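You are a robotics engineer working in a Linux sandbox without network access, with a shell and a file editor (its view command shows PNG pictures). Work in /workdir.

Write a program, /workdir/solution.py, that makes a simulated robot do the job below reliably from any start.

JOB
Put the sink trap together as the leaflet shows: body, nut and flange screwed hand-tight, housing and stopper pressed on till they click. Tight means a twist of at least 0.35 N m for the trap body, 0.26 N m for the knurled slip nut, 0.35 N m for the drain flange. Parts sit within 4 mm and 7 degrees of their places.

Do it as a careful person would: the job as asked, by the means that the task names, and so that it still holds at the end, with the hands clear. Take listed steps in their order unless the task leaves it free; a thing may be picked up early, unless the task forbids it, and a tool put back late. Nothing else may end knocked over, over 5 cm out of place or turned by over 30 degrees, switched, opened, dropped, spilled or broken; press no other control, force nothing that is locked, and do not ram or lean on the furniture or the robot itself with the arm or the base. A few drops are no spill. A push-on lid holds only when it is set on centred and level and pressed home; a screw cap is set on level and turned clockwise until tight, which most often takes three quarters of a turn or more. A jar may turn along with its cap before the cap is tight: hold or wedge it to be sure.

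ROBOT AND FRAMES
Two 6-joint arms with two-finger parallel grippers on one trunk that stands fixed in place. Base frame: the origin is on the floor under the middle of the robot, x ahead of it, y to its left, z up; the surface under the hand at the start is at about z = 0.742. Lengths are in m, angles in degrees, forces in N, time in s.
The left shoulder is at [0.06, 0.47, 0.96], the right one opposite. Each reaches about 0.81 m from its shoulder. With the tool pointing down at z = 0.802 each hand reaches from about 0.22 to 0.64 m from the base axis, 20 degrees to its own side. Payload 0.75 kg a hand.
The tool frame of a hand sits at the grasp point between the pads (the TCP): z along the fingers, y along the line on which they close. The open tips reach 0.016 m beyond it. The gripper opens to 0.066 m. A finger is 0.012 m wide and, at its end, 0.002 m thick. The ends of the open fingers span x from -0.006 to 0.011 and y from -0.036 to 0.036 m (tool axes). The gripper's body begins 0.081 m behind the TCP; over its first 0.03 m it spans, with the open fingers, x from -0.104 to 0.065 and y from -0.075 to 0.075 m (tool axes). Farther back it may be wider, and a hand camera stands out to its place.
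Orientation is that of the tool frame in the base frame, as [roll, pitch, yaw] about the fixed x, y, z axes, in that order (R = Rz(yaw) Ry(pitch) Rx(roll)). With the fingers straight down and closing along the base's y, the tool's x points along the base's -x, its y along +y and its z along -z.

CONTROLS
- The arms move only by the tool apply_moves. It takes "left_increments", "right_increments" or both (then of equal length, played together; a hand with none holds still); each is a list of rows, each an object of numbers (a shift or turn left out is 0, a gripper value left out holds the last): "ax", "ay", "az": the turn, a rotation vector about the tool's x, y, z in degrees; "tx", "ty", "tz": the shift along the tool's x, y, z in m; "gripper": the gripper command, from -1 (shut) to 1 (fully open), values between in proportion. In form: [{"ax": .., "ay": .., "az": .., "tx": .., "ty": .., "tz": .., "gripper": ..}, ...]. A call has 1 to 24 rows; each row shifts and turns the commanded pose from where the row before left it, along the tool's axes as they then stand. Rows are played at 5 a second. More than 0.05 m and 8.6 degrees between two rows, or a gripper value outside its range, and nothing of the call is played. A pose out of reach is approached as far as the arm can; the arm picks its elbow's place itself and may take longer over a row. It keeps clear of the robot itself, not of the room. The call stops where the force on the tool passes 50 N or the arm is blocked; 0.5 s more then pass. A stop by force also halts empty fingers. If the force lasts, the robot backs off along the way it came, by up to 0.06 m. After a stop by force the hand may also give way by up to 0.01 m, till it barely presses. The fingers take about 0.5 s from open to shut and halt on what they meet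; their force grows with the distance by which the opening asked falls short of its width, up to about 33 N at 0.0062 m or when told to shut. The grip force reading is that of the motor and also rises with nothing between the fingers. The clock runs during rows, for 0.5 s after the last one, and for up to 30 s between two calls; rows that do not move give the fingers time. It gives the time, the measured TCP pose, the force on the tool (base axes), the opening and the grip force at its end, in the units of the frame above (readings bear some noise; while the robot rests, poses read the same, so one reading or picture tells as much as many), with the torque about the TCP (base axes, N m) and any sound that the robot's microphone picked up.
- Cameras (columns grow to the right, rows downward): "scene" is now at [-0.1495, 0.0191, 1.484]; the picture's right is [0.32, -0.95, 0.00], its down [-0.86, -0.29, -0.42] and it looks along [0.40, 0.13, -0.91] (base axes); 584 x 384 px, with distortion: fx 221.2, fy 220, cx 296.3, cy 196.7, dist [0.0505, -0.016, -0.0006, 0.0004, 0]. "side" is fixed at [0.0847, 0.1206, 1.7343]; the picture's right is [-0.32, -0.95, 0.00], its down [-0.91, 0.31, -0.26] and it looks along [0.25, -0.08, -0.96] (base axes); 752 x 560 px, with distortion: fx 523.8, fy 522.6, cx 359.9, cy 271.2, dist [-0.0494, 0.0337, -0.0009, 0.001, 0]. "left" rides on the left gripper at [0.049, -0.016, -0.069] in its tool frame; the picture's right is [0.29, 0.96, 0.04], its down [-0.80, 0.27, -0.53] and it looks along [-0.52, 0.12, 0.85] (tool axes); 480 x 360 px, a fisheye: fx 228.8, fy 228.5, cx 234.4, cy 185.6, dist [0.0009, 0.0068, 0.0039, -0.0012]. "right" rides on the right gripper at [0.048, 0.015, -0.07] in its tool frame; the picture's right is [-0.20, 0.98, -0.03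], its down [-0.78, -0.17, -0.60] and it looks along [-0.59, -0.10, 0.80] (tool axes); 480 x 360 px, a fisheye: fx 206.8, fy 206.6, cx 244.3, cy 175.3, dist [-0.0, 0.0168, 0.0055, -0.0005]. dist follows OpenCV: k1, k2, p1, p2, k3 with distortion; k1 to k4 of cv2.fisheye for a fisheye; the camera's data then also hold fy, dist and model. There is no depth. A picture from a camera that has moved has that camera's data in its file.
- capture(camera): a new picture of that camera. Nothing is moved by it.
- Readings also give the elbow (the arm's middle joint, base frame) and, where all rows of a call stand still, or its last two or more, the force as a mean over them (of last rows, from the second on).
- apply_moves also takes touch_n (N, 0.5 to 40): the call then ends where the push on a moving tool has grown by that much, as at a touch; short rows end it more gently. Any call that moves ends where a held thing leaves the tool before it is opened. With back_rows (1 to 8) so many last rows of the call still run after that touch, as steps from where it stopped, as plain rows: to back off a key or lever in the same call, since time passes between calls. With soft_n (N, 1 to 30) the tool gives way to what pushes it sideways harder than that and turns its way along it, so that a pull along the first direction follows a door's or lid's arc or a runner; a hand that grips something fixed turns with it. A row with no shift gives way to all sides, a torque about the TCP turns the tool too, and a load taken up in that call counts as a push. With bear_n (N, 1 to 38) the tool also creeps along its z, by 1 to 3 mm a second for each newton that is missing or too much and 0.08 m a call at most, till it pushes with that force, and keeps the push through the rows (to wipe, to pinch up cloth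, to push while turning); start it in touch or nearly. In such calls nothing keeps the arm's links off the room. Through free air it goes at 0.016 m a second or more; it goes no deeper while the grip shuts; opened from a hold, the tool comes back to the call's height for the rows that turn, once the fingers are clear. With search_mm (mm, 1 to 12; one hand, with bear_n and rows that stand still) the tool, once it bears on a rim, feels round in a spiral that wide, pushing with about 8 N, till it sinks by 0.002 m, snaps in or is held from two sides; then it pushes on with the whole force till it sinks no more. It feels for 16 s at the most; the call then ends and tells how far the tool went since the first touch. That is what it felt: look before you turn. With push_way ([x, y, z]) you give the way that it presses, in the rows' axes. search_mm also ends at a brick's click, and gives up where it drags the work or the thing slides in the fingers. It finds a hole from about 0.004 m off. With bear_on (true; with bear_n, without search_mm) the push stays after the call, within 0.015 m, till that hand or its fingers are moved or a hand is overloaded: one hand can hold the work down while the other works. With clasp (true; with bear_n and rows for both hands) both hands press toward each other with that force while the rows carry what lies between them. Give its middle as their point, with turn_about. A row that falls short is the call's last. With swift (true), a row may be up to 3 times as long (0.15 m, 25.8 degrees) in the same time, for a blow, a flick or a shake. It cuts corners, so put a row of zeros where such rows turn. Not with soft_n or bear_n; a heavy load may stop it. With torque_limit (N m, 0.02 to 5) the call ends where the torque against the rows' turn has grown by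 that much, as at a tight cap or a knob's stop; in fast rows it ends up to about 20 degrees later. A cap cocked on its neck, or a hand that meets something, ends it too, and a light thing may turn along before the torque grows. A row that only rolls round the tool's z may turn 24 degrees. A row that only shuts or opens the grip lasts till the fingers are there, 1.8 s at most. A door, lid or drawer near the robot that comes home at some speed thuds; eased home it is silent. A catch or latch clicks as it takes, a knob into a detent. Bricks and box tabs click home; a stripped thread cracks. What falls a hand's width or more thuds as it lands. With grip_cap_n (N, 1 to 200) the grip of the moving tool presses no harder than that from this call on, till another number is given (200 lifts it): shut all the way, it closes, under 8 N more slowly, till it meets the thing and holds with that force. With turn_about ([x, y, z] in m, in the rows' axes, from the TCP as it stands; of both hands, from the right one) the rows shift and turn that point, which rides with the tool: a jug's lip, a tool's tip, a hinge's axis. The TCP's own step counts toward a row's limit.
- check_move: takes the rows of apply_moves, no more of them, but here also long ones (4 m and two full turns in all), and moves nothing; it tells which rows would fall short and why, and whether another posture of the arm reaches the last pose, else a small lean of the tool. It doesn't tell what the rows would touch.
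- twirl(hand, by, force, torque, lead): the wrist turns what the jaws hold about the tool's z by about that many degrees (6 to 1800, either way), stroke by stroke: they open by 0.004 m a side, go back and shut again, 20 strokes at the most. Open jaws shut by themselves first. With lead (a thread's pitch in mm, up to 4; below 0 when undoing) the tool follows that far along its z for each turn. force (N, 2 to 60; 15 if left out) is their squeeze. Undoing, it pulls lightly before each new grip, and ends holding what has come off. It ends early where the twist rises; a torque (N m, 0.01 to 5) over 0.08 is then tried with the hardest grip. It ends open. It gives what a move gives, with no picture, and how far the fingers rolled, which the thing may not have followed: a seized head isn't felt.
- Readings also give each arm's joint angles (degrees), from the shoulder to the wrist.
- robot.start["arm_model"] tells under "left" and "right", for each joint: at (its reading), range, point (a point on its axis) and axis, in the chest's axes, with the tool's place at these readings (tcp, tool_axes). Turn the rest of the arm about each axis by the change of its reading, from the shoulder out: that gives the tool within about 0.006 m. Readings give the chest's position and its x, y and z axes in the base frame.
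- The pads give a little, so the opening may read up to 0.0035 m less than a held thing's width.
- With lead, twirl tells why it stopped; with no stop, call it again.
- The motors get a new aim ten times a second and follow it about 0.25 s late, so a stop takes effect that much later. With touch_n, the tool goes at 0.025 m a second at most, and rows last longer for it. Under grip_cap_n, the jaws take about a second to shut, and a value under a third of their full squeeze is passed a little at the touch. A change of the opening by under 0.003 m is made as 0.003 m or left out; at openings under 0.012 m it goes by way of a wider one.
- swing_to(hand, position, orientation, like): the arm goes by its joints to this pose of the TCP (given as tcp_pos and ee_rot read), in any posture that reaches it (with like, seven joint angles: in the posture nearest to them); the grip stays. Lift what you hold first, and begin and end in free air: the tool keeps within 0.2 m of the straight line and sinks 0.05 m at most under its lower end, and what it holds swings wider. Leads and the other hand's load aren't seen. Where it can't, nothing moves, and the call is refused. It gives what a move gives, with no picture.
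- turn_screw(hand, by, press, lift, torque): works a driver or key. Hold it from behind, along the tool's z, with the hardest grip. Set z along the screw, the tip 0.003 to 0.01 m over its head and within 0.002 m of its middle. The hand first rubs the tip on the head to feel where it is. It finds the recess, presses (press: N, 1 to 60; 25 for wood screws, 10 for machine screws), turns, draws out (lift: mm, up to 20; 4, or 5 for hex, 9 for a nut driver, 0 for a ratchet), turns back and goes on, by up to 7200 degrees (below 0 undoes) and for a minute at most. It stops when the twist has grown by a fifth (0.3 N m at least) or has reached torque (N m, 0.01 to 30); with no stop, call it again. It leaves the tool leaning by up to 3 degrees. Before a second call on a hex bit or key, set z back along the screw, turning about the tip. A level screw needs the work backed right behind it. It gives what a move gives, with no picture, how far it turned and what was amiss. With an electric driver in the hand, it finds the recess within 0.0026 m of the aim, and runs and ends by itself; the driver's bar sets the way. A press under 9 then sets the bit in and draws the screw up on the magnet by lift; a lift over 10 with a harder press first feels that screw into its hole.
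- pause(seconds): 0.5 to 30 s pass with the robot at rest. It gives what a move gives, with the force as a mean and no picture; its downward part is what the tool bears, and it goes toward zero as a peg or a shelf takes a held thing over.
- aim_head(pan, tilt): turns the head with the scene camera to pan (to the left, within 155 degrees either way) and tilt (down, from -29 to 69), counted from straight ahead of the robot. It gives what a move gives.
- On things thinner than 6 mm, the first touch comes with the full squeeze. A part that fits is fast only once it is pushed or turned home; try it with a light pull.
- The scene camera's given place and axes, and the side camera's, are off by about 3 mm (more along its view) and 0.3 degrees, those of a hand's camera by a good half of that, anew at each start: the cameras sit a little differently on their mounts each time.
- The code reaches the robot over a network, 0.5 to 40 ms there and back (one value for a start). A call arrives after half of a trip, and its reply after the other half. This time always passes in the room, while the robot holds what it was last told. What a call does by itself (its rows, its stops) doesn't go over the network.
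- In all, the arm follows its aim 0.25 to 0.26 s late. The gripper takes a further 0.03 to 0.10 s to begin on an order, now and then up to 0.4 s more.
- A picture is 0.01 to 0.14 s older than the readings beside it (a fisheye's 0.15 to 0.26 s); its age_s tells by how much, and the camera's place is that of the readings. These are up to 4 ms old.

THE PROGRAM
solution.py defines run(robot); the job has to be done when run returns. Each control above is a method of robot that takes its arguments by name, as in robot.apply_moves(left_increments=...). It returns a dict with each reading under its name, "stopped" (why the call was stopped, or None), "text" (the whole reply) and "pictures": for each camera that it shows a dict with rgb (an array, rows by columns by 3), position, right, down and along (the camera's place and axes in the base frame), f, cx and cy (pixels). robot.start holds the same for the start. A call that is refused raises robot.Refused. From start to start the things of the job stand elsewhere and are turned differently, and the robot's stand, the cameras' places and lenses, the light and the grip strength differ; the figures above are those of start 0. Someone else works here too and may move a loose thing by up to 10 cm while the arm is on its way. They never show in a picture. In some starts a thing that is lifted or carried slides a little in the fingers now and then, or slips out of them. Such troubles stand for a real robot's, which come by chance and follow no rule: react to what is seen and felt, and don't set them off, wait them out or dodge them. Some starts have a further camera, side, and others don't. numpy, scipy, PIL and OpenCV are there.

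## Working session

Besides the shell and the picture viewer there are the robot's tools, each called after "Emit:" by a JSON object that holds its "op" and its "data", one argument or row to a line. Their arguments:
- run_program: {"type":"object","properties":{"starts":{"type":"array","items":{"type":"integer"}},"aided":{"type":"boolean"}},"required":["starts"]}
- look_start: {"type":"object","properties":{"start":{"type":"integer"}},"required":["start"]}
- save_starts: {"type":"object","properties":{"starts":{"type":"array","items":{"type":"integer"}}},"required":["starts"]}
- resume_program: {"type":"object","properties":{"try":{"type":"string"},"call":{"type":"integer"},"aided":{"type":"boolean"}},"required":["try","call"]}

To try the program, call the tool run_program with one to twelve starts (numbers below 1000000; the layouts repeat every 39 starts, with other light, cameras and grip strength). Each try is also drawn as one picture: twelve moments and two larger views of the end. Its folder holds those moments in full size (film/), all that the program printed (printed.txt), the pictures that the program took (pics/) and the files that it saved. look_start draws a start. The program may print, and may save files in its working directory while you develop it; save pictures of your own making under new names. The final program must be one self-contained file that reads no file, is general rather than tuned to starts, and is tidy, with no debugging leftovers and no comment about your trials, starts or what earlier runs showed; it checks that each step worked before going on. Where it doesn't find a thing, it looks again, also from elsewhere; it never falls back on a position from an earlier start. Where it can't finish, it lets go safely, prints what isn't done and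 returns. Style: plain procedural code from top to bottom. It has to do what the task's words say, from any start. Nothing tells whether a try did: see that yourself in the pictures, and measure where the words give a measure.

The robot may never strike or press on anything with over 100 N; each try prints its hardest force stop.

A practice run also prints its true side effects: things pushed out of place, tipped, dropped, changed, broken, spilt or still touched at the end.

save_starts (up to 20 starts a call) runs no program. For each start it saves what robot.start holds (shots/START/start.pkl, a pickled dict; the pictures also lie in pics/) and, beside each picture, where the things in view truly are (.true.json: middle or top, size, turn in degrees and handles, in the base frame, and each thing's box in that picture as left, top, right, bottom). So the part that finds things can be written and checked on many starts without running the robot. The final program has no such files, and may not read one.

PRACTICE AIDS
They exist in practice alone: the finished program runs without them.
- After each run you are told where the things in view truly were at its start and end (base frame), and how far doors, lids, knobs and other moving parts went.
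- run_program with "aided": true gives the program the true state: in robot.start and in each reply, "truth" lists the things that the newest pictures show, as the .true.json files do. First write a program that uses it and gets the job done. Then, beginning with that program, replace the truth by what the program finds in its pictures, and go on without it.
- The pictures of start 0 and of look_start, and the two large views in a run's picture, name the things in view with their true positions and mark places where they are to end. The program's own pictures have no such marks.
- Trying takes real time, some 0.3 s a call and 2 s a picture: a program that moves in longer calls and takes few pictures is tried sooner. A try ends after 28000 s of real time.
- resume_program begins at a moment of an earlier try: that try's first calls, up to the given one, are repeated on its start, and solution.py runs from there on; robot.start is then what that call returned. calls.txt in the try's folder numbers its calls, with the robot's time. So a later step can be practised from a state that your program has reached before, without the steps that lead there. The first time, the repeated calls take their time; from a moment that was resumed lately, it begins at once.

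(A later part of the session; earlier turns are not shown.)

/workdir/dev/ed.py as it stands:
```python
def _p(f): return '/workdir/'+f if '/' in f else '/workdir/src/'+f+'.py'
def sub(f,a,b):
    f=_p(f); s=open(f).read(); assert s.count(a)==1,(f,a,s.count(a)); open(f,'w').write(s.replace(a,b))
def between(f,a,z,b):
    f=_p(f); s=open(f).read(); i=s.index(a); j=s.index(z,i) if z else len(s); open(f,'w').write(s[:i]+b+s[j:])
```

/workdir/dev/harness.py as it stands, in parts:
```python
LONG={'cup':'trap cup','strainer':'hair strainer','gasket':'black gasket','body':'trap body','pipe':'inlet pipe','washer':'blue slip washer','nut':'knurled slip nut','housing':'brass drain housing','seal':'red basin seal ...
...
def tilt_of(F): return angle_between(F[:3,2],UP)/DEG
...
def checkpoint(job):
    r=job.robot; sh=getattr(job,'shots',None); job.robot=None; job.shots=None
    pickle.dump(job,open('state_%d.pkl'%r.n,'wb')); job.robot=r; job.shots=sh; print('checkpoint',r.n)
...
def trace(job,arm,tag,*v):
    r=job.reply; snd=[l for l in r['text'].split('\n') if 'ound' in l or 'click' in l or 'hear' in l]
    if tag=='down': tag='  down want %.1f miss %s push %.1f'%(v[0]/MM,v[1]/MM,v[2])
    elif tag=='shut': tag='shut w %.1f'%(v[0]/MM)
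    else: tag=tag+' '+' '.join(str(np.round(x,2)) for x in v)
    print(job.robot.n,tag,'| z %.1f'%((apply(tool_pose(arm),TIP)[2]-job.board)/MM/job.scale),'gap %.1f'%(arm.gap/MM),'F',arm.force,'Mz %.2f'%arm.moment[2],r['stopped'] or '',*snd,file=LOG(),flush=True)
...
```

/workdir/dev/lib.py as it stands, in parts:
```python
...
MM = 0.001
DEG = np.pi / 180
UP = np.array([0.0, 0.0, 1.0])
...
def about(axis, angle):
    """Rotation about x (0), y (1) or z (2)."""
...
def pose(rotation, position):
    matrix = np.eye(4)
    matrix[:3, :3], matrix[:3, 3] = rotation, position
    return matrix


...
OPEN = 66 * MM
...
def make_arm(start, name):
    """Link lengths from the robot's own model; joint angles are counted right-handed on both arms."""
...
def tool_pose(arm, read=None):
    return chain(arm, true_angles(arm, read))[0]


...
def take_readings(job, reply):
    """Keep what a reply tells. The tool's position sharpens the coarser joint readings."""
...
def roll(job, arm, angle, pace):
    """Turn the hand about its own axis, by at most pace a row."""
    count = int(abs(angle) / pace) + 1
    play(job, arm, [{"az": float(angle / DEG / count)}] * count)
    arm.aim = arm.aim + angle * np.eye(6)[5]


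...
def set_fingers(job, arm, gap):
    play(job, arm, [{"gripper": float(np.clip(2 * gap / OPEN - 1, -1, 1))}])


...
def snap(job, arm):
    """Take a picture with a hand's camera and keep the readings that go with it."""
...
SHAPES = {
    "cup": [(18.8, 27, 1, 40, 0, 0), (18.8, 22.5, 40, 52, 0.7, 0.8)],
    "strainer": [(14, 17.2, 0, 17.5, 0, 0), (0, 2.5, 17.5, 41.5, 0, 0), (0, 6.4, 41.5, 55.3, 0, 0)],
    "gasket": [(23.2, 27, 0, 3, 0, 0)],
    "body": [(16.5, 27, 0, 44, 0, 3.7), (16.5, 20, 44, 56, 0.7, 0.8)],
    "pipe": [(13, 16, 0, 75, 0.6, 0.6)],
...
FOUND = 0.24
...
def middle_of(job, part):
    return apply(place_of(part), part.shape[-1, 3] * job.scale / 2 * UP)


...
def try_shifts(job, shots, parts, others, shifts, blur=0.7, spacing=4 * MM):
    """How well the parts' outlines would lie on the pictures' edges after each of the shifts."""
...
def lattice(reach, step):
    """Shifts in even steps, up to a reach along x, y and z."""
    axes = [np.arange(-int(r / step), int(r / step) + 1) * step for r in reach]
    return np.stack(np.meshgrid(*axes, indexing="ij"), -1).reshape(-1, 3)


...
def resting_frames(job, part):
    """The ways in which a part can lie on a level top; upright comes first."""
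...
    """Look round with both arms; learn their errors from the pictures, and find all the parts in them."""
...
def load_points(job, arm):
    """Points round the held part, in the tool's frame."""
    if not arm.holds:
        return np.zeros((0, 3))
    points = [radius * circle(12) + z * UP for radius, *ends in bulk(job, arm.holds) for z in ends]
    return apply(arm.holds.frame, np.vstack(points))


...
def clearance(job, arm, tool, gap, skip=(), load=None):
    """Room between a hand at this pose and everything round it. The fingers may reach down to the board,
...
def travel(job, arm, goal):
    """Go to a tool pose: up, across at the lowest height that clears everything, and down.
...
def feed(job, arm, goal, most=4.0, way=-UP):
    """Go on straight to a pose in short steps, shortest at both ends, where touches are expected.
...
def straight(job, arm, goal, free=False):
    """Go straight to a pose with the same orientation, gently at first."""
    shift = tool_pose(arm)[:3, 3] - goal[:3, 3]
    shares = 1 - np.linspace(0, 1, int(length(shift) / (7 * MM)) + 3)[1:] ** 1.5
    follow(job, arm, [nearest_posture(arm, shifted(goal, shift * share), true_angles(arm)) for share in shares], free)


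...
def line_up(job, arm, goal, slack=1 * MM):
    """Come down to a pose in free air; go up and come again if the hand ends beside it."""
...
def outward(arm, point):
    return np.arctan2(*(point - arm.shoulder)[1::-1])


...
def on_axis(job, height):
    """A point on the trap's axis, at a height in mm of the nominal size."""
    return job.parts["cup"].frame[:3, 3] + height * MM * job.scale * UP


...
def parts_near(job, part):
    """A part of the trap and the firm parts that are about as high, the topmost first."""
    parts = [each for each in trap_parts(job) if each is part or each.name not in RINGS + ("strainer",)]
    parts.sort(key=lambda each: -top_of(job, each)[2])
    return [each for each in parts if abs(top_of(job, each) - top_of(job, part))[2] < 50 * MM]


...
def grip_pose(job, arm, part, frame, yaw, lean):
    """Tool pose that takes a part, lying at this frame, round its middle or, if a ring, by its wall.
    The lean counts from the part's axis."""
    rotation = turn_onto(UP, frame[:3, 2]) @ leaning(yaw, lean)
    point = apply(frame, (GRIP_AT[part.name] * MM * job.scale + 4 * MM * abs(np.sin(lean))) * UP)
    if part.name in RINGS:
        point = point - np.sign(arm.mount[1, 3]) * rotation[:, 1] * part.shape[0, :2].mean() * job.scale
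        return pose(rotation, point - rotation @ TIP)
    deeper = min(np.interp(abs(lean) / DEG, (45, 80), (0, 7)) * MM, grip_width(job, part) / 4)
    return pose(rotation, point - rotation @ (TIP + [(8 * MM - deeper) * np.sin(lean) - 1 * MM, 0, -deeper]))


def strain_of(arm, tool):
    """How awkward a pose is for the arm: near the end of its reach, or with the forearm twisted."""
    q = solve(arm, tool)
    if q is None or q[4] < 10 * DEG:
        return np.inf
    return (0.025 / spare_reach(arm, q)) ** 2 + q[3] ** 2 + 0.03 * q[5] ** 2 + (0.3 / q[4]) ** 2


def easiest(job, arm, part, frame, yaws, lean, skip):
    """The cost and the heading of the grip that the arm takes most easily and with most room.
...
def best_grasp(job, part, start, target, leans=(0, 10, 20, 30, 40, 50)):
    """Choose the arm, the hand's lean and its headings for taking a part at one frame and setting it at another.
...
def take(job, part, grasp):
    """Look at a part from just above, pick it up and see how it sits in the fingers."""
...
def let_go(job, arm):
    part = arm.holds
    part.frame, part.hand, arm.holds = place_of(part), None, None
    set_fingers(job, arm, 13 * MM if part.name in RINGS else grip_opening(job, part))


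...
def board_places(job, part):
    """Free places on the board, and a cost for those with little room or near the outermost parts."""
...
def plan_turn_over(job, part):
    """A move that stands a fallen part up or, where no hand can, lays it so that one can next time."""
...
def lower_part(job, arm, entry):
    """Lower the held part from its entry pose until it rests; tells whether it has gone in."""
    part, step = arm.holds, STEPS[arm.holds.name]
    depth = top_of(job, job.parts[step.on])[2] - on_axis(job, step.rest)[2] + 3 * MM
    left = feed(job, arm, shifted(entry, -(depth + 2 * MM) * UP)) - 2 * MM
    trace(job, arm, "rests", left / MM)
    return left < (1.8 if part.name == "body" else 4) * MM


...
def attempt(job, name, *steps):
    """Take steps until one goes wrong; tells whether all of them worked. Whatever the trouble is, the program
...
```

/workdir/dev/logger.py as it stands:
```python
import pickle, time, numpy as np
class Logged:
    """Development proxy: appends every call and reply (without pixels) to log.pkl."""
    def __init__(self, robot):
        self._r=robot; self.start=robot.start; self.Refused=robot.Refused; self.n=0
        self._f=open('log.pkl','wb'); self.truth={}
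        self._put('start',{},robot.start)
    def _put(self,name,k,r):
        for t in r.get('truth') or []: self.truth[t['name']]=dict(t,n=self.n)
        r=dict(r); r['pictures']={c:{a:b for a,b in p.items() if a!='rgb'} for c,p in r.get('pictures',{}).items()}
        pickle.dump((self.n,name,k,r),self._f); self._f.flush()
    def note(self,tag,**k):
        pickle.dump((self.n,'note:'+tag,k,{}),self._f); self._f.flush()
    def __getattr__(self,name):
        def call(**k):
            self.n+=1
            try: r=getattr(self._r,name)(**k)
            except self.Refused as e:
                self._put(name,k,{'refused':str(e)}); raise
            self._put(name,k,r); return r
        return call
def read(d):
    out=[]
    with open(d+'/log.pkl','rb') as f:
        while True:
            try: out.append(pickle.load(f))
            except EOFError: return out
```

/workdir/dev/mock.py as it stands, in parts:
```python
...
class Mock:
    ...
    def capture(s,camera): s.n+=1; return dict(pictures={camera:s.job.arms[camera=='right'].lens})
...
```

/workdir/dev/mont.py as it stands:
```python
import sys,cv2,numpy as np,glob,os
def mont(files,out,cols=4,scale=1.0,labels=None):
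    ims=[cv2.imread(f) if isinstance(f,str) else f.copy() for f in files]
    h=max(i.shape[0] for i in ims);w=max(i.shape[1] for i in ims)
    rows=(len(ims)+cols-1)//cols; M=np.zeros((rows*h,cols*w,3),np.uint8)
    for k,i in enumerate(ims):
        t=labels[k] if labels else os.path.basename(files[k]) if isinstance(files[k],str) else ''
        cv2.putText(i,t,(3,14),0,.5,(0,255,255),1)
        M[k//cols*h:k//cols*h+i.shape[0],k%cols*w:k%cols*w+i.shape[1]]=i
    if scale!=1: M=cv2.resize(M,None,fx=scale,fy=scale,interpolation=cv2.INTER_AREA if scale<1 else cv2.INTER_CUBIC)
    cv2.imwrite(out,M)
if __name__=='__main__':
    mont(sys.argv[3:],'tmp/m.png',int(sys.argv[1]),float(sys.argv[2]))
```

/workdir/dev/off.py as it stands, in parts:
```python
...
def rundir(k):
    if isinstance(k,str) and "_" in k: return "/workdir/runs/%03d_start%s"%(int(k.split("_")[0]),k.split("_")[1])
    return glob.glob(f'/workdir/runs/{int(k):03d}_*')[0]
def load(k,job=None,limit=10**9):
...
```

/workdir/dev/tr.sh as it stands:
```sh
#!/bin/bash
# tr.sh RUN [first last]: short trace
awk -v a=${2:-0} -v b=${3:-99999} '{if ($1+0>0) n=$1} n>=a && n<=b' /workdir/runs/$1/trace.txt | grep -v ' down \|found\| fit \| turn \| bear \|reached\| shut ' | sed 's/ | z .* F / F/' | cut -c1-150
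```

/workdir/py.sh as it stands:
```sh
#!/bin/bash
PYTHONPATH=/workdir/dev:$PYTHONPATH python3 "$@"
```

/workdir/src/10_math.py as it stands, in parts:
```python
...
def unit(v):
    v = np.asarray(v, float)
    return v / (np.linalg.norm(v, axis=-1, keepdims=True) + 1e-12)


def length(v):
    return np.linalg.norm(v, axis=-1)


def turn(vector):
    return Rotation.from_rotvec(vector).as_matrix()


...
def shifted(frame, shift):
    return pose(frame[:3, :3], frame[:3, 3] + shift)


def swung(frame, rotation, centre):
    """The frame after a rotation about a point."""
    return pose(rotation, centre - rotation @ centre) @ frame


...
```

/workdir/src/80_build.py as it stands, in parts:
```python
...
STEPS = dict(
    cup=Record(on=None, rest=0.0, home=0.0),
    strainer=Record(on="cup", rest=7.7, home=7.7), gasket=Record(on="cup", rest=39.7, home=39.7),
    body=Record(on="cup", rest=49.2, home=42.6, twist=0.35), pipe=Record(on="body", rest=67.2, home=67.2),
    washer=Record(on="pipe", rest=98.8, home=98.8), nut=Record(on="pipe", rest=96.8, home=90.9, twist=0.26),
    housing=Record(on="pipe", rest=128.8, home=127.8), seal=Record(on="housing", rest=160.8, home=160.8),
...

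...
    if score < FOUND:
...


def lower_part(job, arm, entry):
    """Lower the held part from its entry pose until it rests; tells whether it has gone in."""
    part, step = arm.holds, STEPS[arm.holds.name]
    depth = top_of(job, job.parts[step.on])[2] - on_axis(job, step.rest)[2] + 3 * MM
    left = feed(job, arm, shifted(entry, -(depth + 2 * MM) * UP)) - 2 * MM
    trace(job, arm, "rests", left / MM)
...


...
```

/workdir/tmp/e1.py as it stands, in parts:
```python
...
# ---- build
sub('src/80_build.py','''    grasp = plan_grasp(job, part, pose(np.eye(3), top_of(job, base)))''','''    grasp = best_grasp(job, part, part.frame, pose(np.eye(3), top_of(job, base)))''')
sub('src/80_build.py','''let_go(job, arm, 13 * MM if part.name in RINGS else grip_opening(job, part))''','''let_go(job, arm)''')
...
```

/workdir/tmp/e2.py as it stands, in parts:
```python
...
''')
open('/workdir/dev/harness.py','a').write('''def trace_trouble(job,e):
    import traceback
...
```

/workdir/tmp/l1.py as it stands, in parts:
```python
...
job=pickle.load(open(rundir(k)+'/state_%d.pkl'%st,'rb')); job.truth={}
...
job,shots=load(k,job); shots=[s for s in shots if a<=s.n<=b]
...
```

```bash
cd /workdir && cat src/55_find.py
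```

```text
# ---------------------------------------------------------------- finding the parts

MIDDLE = np.array([0.43, 0.02, 0.0])
REACH = (0.25, 0.49, 0)
RAIL = 7.5 * MM
BOARD = 5.5 * MM
APART = 28 * MM
# Merits of a fit from which a part counts as likely, and as plainly, found.
LIKELY = 0.38
PLAIN = 0.48
# Weights of red, green and blue that bring out the black, the blue and the red ring.
COLOURS = dict(gasket=(-0.2, -0.2, -0.2), washer=(-1, 0, 1), seal=(1, -1, 0))


def nearest_views(shots, point, count=6):
    views = [shot for shot in shots if sample(clear_view(shot), project(shot, point[None]))[0] > 0]
    return sorted(views, key=lambda shot: length(camera_pose(shot)[:3, 3] - point))[:count]


def red_places(shots):
    """The few places on the table that are most clearly redder than everything round them."""
    places, chosen = MIDDLE + 0.755 * UP + lattice(REACH, 5 * MM), []
    around = np.vstack([np.zeros(3), 65 * MM * circle(6)])
    redness = np.zeros((len(around), len(places)))
    for shot in shots:
        red, green, blue = np.log(shot.rgb.astype(np.float32) + 15).transpose(2, 0, 1)
        mask = np.clip(red - np.maximum(green, blue) - 0.35, 0, 0.3) * clear_view(shot)
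        redness += sample(cv2.GaussianBlur(mask, (0, 0), 16), project(shot, places + around[:, None]))
    excess = redness[0] - redness[1:].max(0)
    for _ in range(3):
        chosen.append(places[excess.argmax()])
        excess[length(places - chosen[-1]) < 40 * MM] = -np.inf
    return chosen


def measure_seal(job, shots):
    """The red seal is told by its colour. It gives the parts' size and, lying on its rails, the board's height."""
    fits, shifts = [], lattice((0.028, 0.028, 0.028), 2.5 * MM)
    for rank, place in enumerate(red_places(shots)):
        for job.scale in (0.92, 0.97, 1.02, 1.07):
            seal, views = make_part("seal", pose(np.eye(3), place)), nearest_views(shots, place)
            seal.frame[:3, 3] += shifts[try_shifts(job, views, [seal], (), shifts, 1.2, 10 * MM).argmax()]
            score = fit_parts(job, views, [seal], doubt=2 * MM, size=0.03) - 0.03 * rank
            fits.append((score, job.scale, seal.frame[2, 3] - RAIL))
    score, job.scale, job.board = max(fits)
    if score < SURE:
        raise RuntimeError("the seal doesn't show")


def tipped(job, part, tilt):
    """Frames of a part that touches a level top at a tilt, toward all sides, with its middle over the origin."""
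    frame = pose(about(1, tilt), np.zeros(3))
    frame[:3, 3] -= [middle_of(job, copy_at(part, frame))[0], 0, heights(job, copy_at(part, frame))[0]]
    return [swung(frame, about(2, yaw), UP) for yaw in np.arange(24 if np.sin(tilt) > 0.1 else 1) * 15 * DEG]


def resting_frames(job, part):
    """The ways in which a part can lie on a level top; upright comes first."""
    frames = [np.eye(4)]
    if part.name in RINGS:
        return [shifted(frames[0], RAIL * UP)] + frames
    corners = np.array([(radius, z) for radius, *ends in part.shape[:, 1:4] for z in ends])
    hull = ConvexHull(np.vstack([corners, corners * [-1, 1]]))
    inner, outer, low, high = part.shape[:, :4].T
    centre = np.average((low + high) / 2, weights=(outer ** 2 - inner ** 2) * (high - low))
    for (x, z, _), side in zip(hull.equations, hull.points[hull.simplices]):
        ends = np.sort((side - [0, centre]) @ [-z, x])
        if x > -0.01 and z > -0.99 and max(ends[0], -ends[1]) < 1 * MM:
            frames += tipped(job, part, 0.9999 * np.arctan2(x, -z))
    return frames


def standing_frames(job, part):
    return [frame for frame in resting_frames(job, part) if abs(frame[2, 2]) > 0.99]


def lying_frames(job, part):
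    """On the board or beside it."""
    return [shifted(frame, -depth * UP) for depth in (0, BOARD) for frame in resting_frames(job, part)]


def leaning_frames(job, part):
    """Propped up by something else. A ring looks the same either way up."""
    tilts = np.arange(20, 90 if part.name in RINGS else 170, 13) * DEG
    return [frame for tilt in tilts for frame in tipped(job, part, tilt)]


def standing_out(scores):
    """How far each score in a square of 3 mm steps exceeds those 6 mm off. An outline that merely lies along
    a straight edge, or in clutter, doesn't stand out."""
    ring = np.uint8(abs(length(lattice((2, 2, 0), 1)) - 2.1) < 0.2).reshape(5, 5)
    square = scores.reshape(int(np.sqrt(len(scores))), -1)
    return (square - 0.7 * cv2.dilate(square, ring, borderValue=1)).ravel()


def coloured_share(job, shots, ring):
    """How much of a ring's wall shows more of the ring's colour than the things round it do."""
    out = circle(24) @ ring.frame[:3, :3].T * ring.shape[0, :2].mean() * job.scale
    points = middle_of(job, ring) + np.array([out, 1.6 * out])
    tints = [np.log(sample(shot.rgb, project(shot, points)) + 15.0) @ COLOURS[ring.name] for shot in shots]
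    return np.mean([wall > np.median(around) + 0.25 for wall, around in tints])


def examine(job, shots, part, frame):
    """A copy of a part, fitted to the pictures near a frame, with the fit's merit. It keeps the frame's tilt
    unless another is clearly better."""
    trial, views = copy_at(part, frame), nearest_views(shots, middle_of(job, copy_at(part, frame)))
    trial.merit = 0.0
    if len(views) < 3:
        return trial
    rough_fit(job, views, [trial], (), 4 * MM, 7.5 * MM)
    score, level = fit_parts(job, views, [trial], doubt=1.5 * MM, tilt=0.01 * DEG), trial.frame
    tilted = fit_parts(job, views, [trial], doubt=3.5 * MM, tilt=10 * DEG) - 0.03 * (frame[2, 2] > 0.99)
    if tilted < score:
        trial.frame = level
    if -BOARD - 5 * MM < heights(job, trial)[0] - job.board < RAIL + 5 * MM:
        peak = standing_out(try_shifts(job, views, [trial], (), lattice((7 * MM, 7 * MM, 0), 3 * MM)))[12]
        trial.merit = max(score, tilted) + peak - 0.06 * (frame[2, 2] < -0.99)
        if part.name in RINGS:
            trial.merit -= 0.5 * max(0.7 - coloured_share(job, views, trial), 0)
    return trial


def search(job, shots, part, frames, lost, nearest=APART, farthest=np.inf):
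    """The likeliest frames of a part all over the table, within bounds on its distance from the parts
    that aren't lost."""
    shifts, found, chosen = lattice((0.037, 0.037, 0), 3 * MM), [], []
    taken = [middle_of(job, job.parts[name]) for name in SHAPES if name not in lost]
    taken = KDTree(np.vstack([job.leaflet] + taken)[:, :2])
    for tile in MIDDLE + job.board * UP + lattice(REACH, 0.06):
        views = nearest_views(shots, tile + part.shape[-1, 3] / 2 * UP, 4)
        apart = taken.query((tile + shifts)[:, :2])[0]
        free = (apart > nearest) & (apart < farthest)
        for frame in frames if free.any() else ():
            scores = free * standing_out(try_shifts(job, views, [copy_at(part, shifted(frame, tile))], (), shifts,
                                                    1.2, 7 * MM))
            found.append((scores.max(), shifted(frame, tile + shifts[scores.argmax()])))
    for _, frame in sorted(found, key=lambda place: -place[0])[:60]:
        if all(length((frame - other)[:3, 3]) > 20 * MM or length((frame - other)[:3, 2]) > 0.4 for other in chosen):
            chosen.append(frame)
    return chosen[:5 + len(frames) // 8]


def locate(job, shots, lost):
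    """Find lost parts anywhere on the table: standing, else lying, else leaning, which has to fit better since
    there are so many ways. The best fits get their places first, the stopper a little later, since its plain disc
    fits other rims too. Returns the names of those that don't show."""
    trials = []
    for ways, discount, needed, nearest, farthest in ((standing_frames, 0, PLAIN, APART, np.inf),
                                                      (lying_frames, 0, PLAIN, APART, np.inf),
                                                      (leaning_frames, 0.15, LIKELY, 18 * MM, 58 * MM)):
        for part in map(job.parts.get, lost):
            for frame in search(job, shots, part, ways(job, part), lost, nearest, farthest):
                trial = examine(job, shots, part, frame)
                trial.merit, trial.nearest = trial.merit - discount, nearest
                trials.append(trial)
        for trial in sorted(trials, key=lambda each: 0.15 * (each.name == "stopper") - each.merit):
            trace_found(job, trial)
            if trial.name in lost and trial.merit > needed and all(
                    length((middle_of(job, job.parts[name]) - middle_of(job, trial))[:2]) > trial.nearest
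                    for name in SHAPES if name not in lost):
                job.parts[trial.name].frame = trial.frame
                lost = [name for name in lost if name != trial.name]
    return lost


def leaflet_spots(spots):
    """The spots on the slanting plane behind the board, which bears most of them."""
    spots = spots[(abs(spots - [0.72, 0.1, 0.88]) < [0.18, 0.5, 0.16]).all(1)]
    terms, miss = np.c_[spots[:, 1:], np.ones(len(spots))], np.zeros(len(spots))
    for _ in range(20):
        weight = 1 / np.hypot(miss, 2 * MM)
        miss = spots[:, 0] - terms @ np.linalg.lstsq(terms * weight[:, None], spots[:, 0] * weight, rcond=None)[0]
    return spots[abs(miss) < 4 * MM]


def map_surroundings(job, points):
    """Keep the spots of the leaflet and other scenery, the rails' place, and how far the board surely goes."""
    places = np.array([[*middle_of(job, part)[:2], heights(job, part)[0]] for part in job.parts.values()])
    above = points[:, 2] - job.board
    apart = KDTree(places[:, :2]).query(points[:, :2])[0]
    points = points[(above > 0.02) & (above < 0.27) & (points[:, 0] > 0.3) & ((apart > 0.06) | (above > 0.1))]
    job.scenery = KDTree(np.vstack([job.leaflet, points[KDTree(points).query(points, 5)[0][:, 4] < 0.04]]))
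    job.rails = [job.parts[name].frame[:3, 3].copy() for name in RINGS]
    corners = cv2.convexHull(np.float32(places[places[:, 2] > job.board - BOARD / 2, :2]))[:, 0]
    job.board_outline = np.c_[corners, np.full(len(corners), job.board)]


def find_everything(job, higher):
    """Look round with both arms; learn their errors from the pictures, and find all the parts in them."""
    for arm in job.arms:
        swing(job, arm, PARKED)
    shots = [shot for arm in job.arms for shot in survey(job, arm, higher)]
    spots = calibrate(job, shots)
    job.leaflet = leaflet_spots(spots)
    measure_seal(job, shots)
    job.parts = {name: make_part(name, pose(np.eye(3), MIDDLE + job.board * UP)) for name in SHAPES}
    missing = locate(job, shots, list(SHAPES))
    map_surroundings(job, spots)
    if missing:
        look_again(job, job.parts[missing[0]])
        map_surroundings(job, spots)


def still_there(job, shots, part):
    trial = examine(job, shots, part, part.frame)
    trace_found(job, trial)
    if trial.merit > PLAIN:
        part.frame = trial.frame
    return trial.merit > PLAIN


def as_one(job, parts):
    """Parts that stand in one another, the cup first, as one part."""
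    tubes = np.vstack([part.shape + (part.frame - parts[0].frame)[2, 3] / job.scale * np.array([0, 0, 1, 1, 0, 0])
                       for part in parts if part.name not in RINGS + ("strainer",)])
    return Record(name="trap", shape=tubes[tubes[:, 3].argsort()], frame=parts[0].frame, hand=None)


def on_top(job, part, height):
    return copy_at(part, pose(np.eye(3), on_axis(job, height)))


def find_trap(job, shots, top, lost):
    """Find the trap, with or without a further part on top, where it stood or else anywhere on the table."""
    traps = [as_one(job, trap_parts(job) + more) for more in ([], [top])]
    trials = [examine(job, shots, trap, trap.frame) for trap in traps]
    if max(trial.merit for trial in trials) < PLAIN:
        trials += [examine(job, shots, trap, frame) for trap in traps
                   for frame in search(job, shots, trap, [np.eye(4)], lost + job.built)]
    best = max(trials, key=lambda trial: trial.merit)
    trace_found(job, *trials)
    if best.merit > LIKELY:
        centre_trap(job, best.frame[:3, 3])
    return best.merit > LIKELY


def shows_on_trap(job, shots, top):
    """Whether a part shows on the trap. A ring can't be told from the shoulder that it lies on."""
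    views = nearest_views(shots, top_of(job, top))
    rough_fit(job, views, [top], trap_parts(job), 3 * MM, 4 * MM)
    score = fit_parts(job, views, [top], trap_parts(job), doubt=1.5 * MM, lift=1 * MM)
    trace(job, job.worker, "shows on trap", score, (top.frame[:3, 3] - on_axis(job, 0)) / MM)
    return top.name not in RINGS and score > SURE


def look_again(job, part):
    """Look over the whole board for what has moved or fallen, and from elsewhere if the trap or the part whose
    turn it is doesn't show. That part may have come off the trap, or have dropped into its place on it."""
    shots = []
    height = height_of(job, part.frame[:3, 3]) if part.name in job.built else STEPS[part.name].rest
    job.built = [name for name in job.built if name != part.name]
    for turned in (0, 60):
        shots += [shot for arm in job.arms for shot in look_round(job, arm, turned)]
        lost = [name for name in SHAPES if name not in job.built and not still_there(job, shots, job.parts[name])]
        if job.built and not find_trap(job, shots, on_top(job, part, height), lost):
            continue
        on_trap = job.built and part.name in lost and shows_on_trap(job, shots, on_top(job, part, height))
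        missing = locate(job, shots, [name for name in lost if name != part.name or not on_trap])
        if on_trap or job.built and turned and part.name in missing:
            put_at(job, part, height)
            job.built.append(part.name)
        if part.name in job.built or part.name not in missing:
            return
    raise RuntimeError("the pictures don't show the %s" % ("trap standing" if job.built else part.name))
```

```bash
cd /workdir && cat > tmp/e.py <<'E'
import sys; sys.path.insert(0,'/workdir/dev')
from ed import *
sub('80_build','''    return left < (1.8 if part.name == "body" else 4) * MM
''','''    return left < (2.2 if part.name == "body" else 5.5) * MM or has_caught(job, arm, entry)
''')
sub('80_build','''def lower_part(job, arm, entry):''','''def has_caught(job, arm, entry):
    """Lift the held part out and aside. If the trap doesn't show then, it hangs on the part, and is stood back."""
    start, above = tool_pose(arm), shifted(entry, 15 * MM * UP)
    straight(job, arm, above)
    straight(job, arm, shifted(above, 30 * MM * unit(np.cross(above[:3, 1], UP))))
    score = try_shifts(job, [snap(job, arm)], parts_near(job, job.parts[STEPS[arm.holds.name].on]),
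                       job.parts.values(), lattice([5 * MM] * 3, 1 * MM)).max()
    trace(job, arm, "trap shows", score)
    if score < FOUND:
        line_up(job, arm, shifted(start, 6 * MM * UP), 4 * MM)
        feed(job, arm, shifted(start, -4 * MM * UP))
    return score < FOUND


def lower_part(job, arm, entry):''')
E
python3 tmp/e.py; cat tmp/l1.py; ls runs/062_start42/*.pkl; dev/tr.sh 062_start42 1380 1480 | head -30; grep -n "found stopper" runs/062_start42/trace.txt | tail -3
```

```text
# l1.py RUN state a b part: locate a part in the look-round pictures a..b
from off import *
import lib
k,st,a,b,name=sys.argv[1],*map(int,sys.argv[2:5]),sys.argv[5]
job=pickle.load(open(rundir(k)+'/state_%d.pkl'%st,'rb')); job.truth={}
for p in job.parts.values(): p.shape=np.array(SHAPES[p.name])*MM
job,shots=load(k,job); shots=[s for s in shots if a<=s.n<=b]
if len(sys.argv)>6: lib.APART=float(sys.argv[6])*MM
t=[s.truth[LONG[name]] for s in shots if LONG[name] in s.truth]
print(len(shots),'shots; true',t and (t[-1]['centre'],t[-1].get('tilt')))
p=job.parts[name]
for ways in (standing_frames,lying_frames,leaning_frames):
    t0=time.time(); T=sorted((examine(job,shots,p,f) for f in search(job,shots,p,ways(job,p),[name],*([.018,.058] if ways is leaning_frames else []))),key=lambda t:-t.merit)
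    U=[]
    for t in T:
        if all(length(middle_of(job,t)-middle_of(job,u))>8*MM for u in U): U.append(t)
    print(ways.__name__,'%.0fs'%(time.time()-t0),len(T),*["%.2f c%.2f %s t%.0f;"%(t.merit,getattr(t,"share",0),((middle_of(job,t)-job.off)/MM).round().astype(int),tilt_of(t.frame)) for t in U[:4]],flush=True)
p.frame=U[0].frame
g=best_grasp(job,p,p.frame,pose(np.eye(3),top_of_trap(job))); print('direct',g.arm.name,g.cost,g.lean/DEG,g.yaw/DEG)
g=plan_turn_over(job,p); print('turn',g.arm.name,g.cost,g.lean/DEG,g.yaw/DEG)
pickle.dump(p.frame,open('/workdir/tmp/lean_%s.pkl'%k,'wb'))
runs/062_start42/log.pkl
runs/062_start42/state_1016.pkl
runs/062_start42/state_1093.pkl
runs/062_start42/state_1173.pkl
runs/062_start42/state_128.pkl
runs/062_start42/state_1469.pkl
runs/062_start42/state_184.pkl
runs/062_start42/state_321.pkl
runs/062_start42/state_595.pkl
runs/062_start42/state_654.pkl
runs/062_start42/state_732.pkl
runs/062_start42/state_88.pkl
  true seal [   0.00    1.06  160.74] yaw -136.0 tilt 0 @ 1469
  true flange [   0.00    0.00  153.74] yaw -27.0 tilt 0 @ 1469
1469 ===== take stopper right 40.0 172.73 57.45 2.02 F[ 0.65  0.18 -2.02] Mz 0.01 
1348:  found stopper 0.80 [ 549.62 -144.89   24.42] tilt 176
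1363:  found stopper 0.85 [ 549.54 -144.85   24.46] tilt 175
1378:  found stopper 0.81 [ 549.41 -145.02   24.91] tilt 176
```

```bash
cd /workdir && cat > tmp/p1.py <<'E'
from off import *
import lib
job=pickle.load(open(rundir('62_42')+'/state_1469.pkl','rb'))
for p in job.parts.values(): p.shape=np.array(SHAPES[p.name])*MM
p=job.parts['stopper']; print('trap',on_axis(job,0),'scale',job.scale,'stopper was',p.frame[:3,3])
p.frame=pose(about(1,176*DEG),[.5496,-.1449,job.board+.0244])
yaws=np.arange(24)*15*DEG
for arm in job.arms:
    print(arm.name,[(l,round(easiest(job,arm,p,p.frame,outward(arm,p.frame[:3,3])+yaws,l*DEG,['stopper'])[0],1)) for l in (-165,-150,-135,-120,-105,-90,90,105,120,135,150,165)])
g=plan_turn_over(job,p); print(g.cost,g.lean/DEG,g.target)
places,cost=board_places(job,p); print(len(places),cost.min(), job.board_outline)
print([round(tilt_of(f)) for f in resting_frames(job,p)])
E
./py.sh tmp/p1.py
```

```text
trap [ 0.41  0.07  0.75] scale 0.9476302356292061 stopper was [ 0.45 -0.31  0.74]
left [(-165, inf), (-150, inf), (-135, inf), (-120, inf), (-105, inf), (-90, inf), (90, inf), (105, inf), (120, inf), (135, inf), (150, inf), (165, inf)]
right [(-165, np.float64(0.3)), (-150, np.float64(1.0)), (-135, np.float64(68.6)), (-120, inf), (-105, inf), (-90, inf), (90, inf), (105, inf), (120, inf), (135, inf), (150, np.float64(1.0)), (165, np.float64(0.5))]
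inf 0.0 [[ 1.00  0.00  0.00  0.45]
 [ 0.00  1.00  0.00 -0.04]
 [ 0.00  0.00  1.00  0.75]
 [ 0.00  0.00  0.00  1.00]]
1727 0.12512980335418383 [[ 0.58  0.02  0.75]
 [ 0.55  0.24  0.75]
 [ 0.37  0.32  0.75]
 [ 0.31  0.07  0.75]
 [ 0.42 -0.04  0.75]
 [ 0.53 -0.07  0.75]]
[0, 52, 52, 52, 52, 52, 52, 52, 52, 52, 52, 52, 52, 52, 52, 52, 52, 52, 52, 52, 52, 52, 52, 52, 52, 90, 90, 90, 90, 90, 90, 90, 90, 90, 90, 90, 90, 90, 90, 90, 90, 90, 90, 90, 90, 90, 90, 90, 90, 180]
```

```bash
cd /workdir && cat > tmp/e.py <<'E'
import sys; sys.path.insert(0,'/workdir/dev')
from ed import *
between('75_grasp','''    options = [(direct.cost, direct)]''','''

def stand_up''','''    best, least = direct, direct.cost
    for rank, k in enumerate(np.argsort(later)):
        if rank >= 5 and least < 30:
            break
        first = best_grasp(job, part, part.frame, frames[k], (-140, -130, -120, -90, -60, 60, 90, 120, 130, 140))
        if first.cost + later[k] < least:
            best, least = first, first.cost + later[k]
    return best
''')
E
python3 tmp/e.py; sed -n '/^def plan_turn_over/,$p' src/75_grasp.py | tail -32; cat py.sh; cat > tmp/p2.py <<'E'
from off import *
import lib
job=pickle.load(open(rundir('62_42')+'/state_1469.pkl','rb'))
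for p in job.parts.values(): p.shape=np.array(SHAPES[p.name])*MM
p=job.parts['stopper']
for xy in [(.5496,-.1449),(.58,.1),(.3,-.1),(.6,-.02)]:
    p.frame=pose(about(1,176*DEG),[*xy,job.board+.0244]); t=time.time()
    g=plan_turn_over(job,p); print(xy,'cost %.1f lean %.0f tilt %.0f'%(g.cost,g.lean/DEG,tilt_of(g.target)),g.arm.name,'%.0fs'%(time.time()-t))
E
./py.sh tmp/p2.py
```

```text
def plan_turn_over(job, part):
    """A move that stands a fallen part up or, where no hand can, lays it so that one can next time."""
    places, cost = board_places(job, part)
    cost += (length(places - middle_of(job, part)) / 0.2) ** 2 + ((places[:, 0] - 0.36) / 0.06) ** 2
    if job.built:
        cost += (0.15 / length((places - on_axis(job, 0))[:, :2])) ** 4
    upright, *others = [shifted(frame, places[cost.argmin()]) for frame in resting_frames(job, part)]
    direct = best_grasp(job, part, part.frame, upright, range(0, 90, 10))
    if direct.cost < 15:
        return direct
    frames = [frame for frame in others if frame[2, 2] > -0.3][::2]
    later = [best_grasp(job, part, frame, upright, (30, 50, 70)).cost for frame in frames]
    best, least = direct, direct.cost
    for rank, k in enumerate(np.argsort(later)):
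        if rank >= 5 and least < 30:
            break
        first = best_grasp(job, part, part.frame, frames[k], (-140, -130, -120, -90, -60, 60, 90, 120, 130, 140))
        if first.cost + later[k] < least:
            best, least = first, first.cost + later[k]
    return best


def stand_up(job, part):
    for _ in range(4):
        if part.name in RINGS or angle_between(part.frame[:3, 2], UP) < 25 * DEG:
            return
        grasp = plan_turn_over(job, part)
        take(job, part, grasp)
        set_down(job, grasp.arm, grasp)
        look_again(job, part)
    raise RuntimeError("the %s can't be stood up" % part.name)
#!/bin/bash
PYTHONPATH=/workdir/dev:$PYTHONPATH python3 "$@"
(0.5496, -0.1449) cost inf lean 0 tilt 0 left 6s
(0.58, 0.1) cost inf lean 0 tilt 0 left 4s
(0.3, -0.1) cost inf lean 0 tilt 0 left 7s
(0.6, -0.02) cost inf lean 0 tilt 0 left 6s
```

```bash
cd /workdir && cat dev/lib.py | head; cat > tmp/p3.py <<'E'
from off import *
import lib
job=pickle.load(open(rundir('62_42')+'/state_1469.pkl','rb'))
for p in job.parts.values(): p.shape=np.array(SHAPES[p.name])*MM
name=sys.argv[1]; p=job.parts[name]; job.built=[n for n in job.built if n!=name]
yaws=np.arange(24)*15*DEG
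place=np.array([.45,-.04,job.board])
fr=resting_frames(job,p)
for tilt in sorted({round(tilt_of(f)) for f in fr}):
    row=[]
    for l in (-180,-165,-150,-140,-130,-120,-105,-90,-60,-30,0,30,60,90,105,120,130,140,150,165):
        c=min(easiest(job,arm,p,shifted(f,place),outward(arm,place)+yaws,l*DEG,[name])[0] for arm in job.arms for f in [f for f in fr if round(tilt_of(f))==tilt][::4])
        row.append('%d:%s'%(l,'-' if np.isinf(c) else '%.0f'%c))
    print(tilt,*row)
E
./py.sh tmp/p3.py stopper
```

```text
"""Put the sink trap together with two soft arms and the cameras on their hands."""
from types import SimpleNamespace as Record

import cv2
import numpy as np
from scipy import sparse
from scipy.sparse.csgraph import connected_components
from scipy.spatial import ConvexHull, KDTree
from scipy.spatial.transform import Rotation

0 -180:- -165:- -150:- -140:- -130:- -120:- -105:- -90:- -60:- -30:1 0:1 30:1 60:55 90:- 105:- 120:- 130:- 140:- 150:- 165:-
52 -180:- -165:- -150:- -140:- -130:- -120:- -105:- -90:1 -60:0 -30:0 0:3 30:0 60:0 90:1 105:5 120:- 130:- 140:- 150:- 165:-
90 -180:- -165:- -150:- -140:- -130:1 -120:1 -105:0 -90:0 -60:1 -30:631 0:- 30:- 60:1 90:0 105:0 120:1 130:1 140:2 150:437 165:-
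180 -180:2 -165:- -150:- -140:- -130:- -120:- -105:- -90:- -60:- -30:- 0:- 30:- 60:- 90:- 105:- 120:- 130:- 140:18 150:1 165:1
```

```bash
cd /workdir && cat build.sh; ./build.sh tmp/t0.py; ./py.sh tmp/p2.py; cat tmp/t2.py
```

```text
#!/bin/bash
# build.sh            -> final solution.py ; build.sh test.py -> solution.py with logger and a test's run()
cd /workdir
cat src/*.py > dev/lib.py; (echo "from lib import *"; cat dev/harness.py) > dev/harn.py
if [ -z "$1" ]; then grep -v '^ *trace[_a-z]*(\|# trace$' dev/lib.py > solution.py; else cat dev/lib.py dev/logger.py dev/harness.py "$@" > solution.py; fi
python3 -m py_compile solution.py
(0.5496, -0.1449) cost 337.5 lean 140 tilt 90 right 11s
(0.58, 0.1) cost 421.4 lean 140 tilt 90 left 8s
(0.3, -0.1) cost 16.1 lean 140 tilt 90 right 10s
(0.6, -0.02) cost 752.8 lean 140 tilt 90 right 10s
def drop(job,part,rng):
    grasp=best_grasp(job,part,part.frame,part.frame); take(job,part,grasp); arm=grasp.arm
    places,cost=board_places(job,part); cost+=(length(places-middle_of(job,part))/.1)**2
    for k in np.argsort(cost)[:400:8]:
        T=tool_pose(arm); c=middle_of(job,part)
        T=swung(T,turn(heading(rng.uniform(0,6.28))*rng.uniform(60,95)*DEG),c); T=shifted(T,places[k]+rng.uniform(50,75)*MM*UP-c)
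        if strain_of(arm,T)<6 and clearance(job,arm,T,arm.gap,load=load_points(job,arm))>5*MM: break
    travel(job,arm,T); let_go(job,arm); set_fingers(job,arm,OPEN); take_readings(job,job.robot.pause(seconds=2))
def test(robot):
    job=Record(robot=robot,arms=[make_arm(robot.start,name) for name in ("left","right")],heard="",built=[]); take_readings(job,robot.start)
    find_everything(job); rng=np.random.default_rng(int(abs(job.arms[0].read).sum()*1e6)+SEED); job.worker=job.arms[0]
    for name in rng.permutation(NAMES)[:COUNT]:
        part=job.parts[name]
        if not attempt(job,name,[drop,part,rng]): attempt(job,name,[stand_back],[look_again,part],[stand_up,part],[drop,part,rng])
        attempt(job,name,[stand_back]); robot.capture(camera='scene'); t=robot.truth[LONG[name]]; print('DROPPED',name,np.round(t['centre'],3),t.get('tilt'),end=' '); checkpoint(job)
        ok=any(attempt(job,name,[stand_back],[look_again,part],[stand_up,part]) for _ in range(2))
        robot.capture(camera='scene'); t=robot.truth[LONG[name]]; print('  ->',ok,np.round(t['centre'],3),t.get('tilt'),robot.n)
def run(robot):
    import os
    (test if int(os.getcwd().split('start')[1]) in DROPS else _run)(Logged(robot))
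DROPS=(5,10,12)
NAMES=['cup','strainer','body','pipe','housing']; COUNT=4; SEED=0
```

```bash
cd /workdir && cat > tmp/e.py <<'E'
import sys; sys.path.insert(0,'/workdir/dev')
from ed import *
sub('75_grasp','np.interp(abs(lean) / DEG, (45, 80), (0, 7))','np.interp(abs(lean) / DEG, (45, 80, 120, 140), (0, 7, 7, 4))')
E
python3 tmp/e.py
cat > tmp/t5.py <<'E'
import os
K=int(os.getcwd().split('start')[1]) if 'start' in os.getcwd() else -1
def drop(job,part,rng):
    grasp=best_grasp(job,part,part.frame,part.frame,(50,)); take(job,part,grasp); arm=grasp.arm
    places,cost=board_places(job,part); cost+=(length(places-middle_of(job,part))/.1)**2
    opts=[]
    for k in np.argsort(cost)[:100:20]:
      for a in np.arange(24)*15*DEG:
        T=tool_pose(arm); c=middle_of(job,part); y=unit(T[:3,1]*[1,1,0])
        for s in (1,-1):
            U=swung(T,about(2,a)@turn(y*s*130*DEG),c); U=shifted(U,places[k]+60*MM*UP-c)
            for z in (0,20,40,60):
                V=shifted(U,z*MM*UP); st=strain_of(arm,V)
                if st<6 and clearance(job,arm,V,arm.gap,load=load_points(job,arm))>3*MM: opts.append((z+st,V)); break
    T=min(opts,key=lambda o:o[0])[1]
    travel(job,arm,T); let_go(job,arm); set_fingers(job,arm,OPEN); take_readings(job,job.robot.pause(seconds=2))
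def test(robot):
    job=Record(robot=robot,arms=[make_arm(robot.start,name) for name in ("left","right")],heard="",built=[]); take_readings(job,robot.start)
    find_everything(job); rng=np.random.default_rng(K); job.worker=job.arms[0]
    for name in ('flange','stopper','housing'):
        part=job.parts[name]
        attempt(job,name,[drop,part,rng])
        attempt(job,name,[stand_back]); robot.capture(camera='scene'); t=robot.truth[LONG[name]]; print('DROPPED',name,np.round(t['centre'],3),t.get('tilt'),end=' '); checkpoint(job)
        ok=any(attempt(job,name,[stand_back],[look_again,part],[stand_up,part]) for _ in range(2))
        robot.capture(camera='scene'); t=robot.truth[LONG[name]]; print('  ->',ok,np.round(t['centre'],3),t.get('tilt'),robot.n)
_lower=lower_part; SEEN=[]
def lower_part(job,arm,entry):
    ok=_lower(job,arm,entry); name=arm.holds.name
    if ok and name not in SEEN:
        SEEN.append(name)
        if K%2 and name in ('body','nut','flange'): roll(job,arm,30*DEG,10*DEG)
        ok=has_caught(job,arm,entry); print('CAUGHT',name,ok,end=' ')
    return ok
def run(robot):
    (test if K in (44,45) else _run)(Logged(robot))
E
./build.sh tmp/t5.py
```

```text
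(no output)
```

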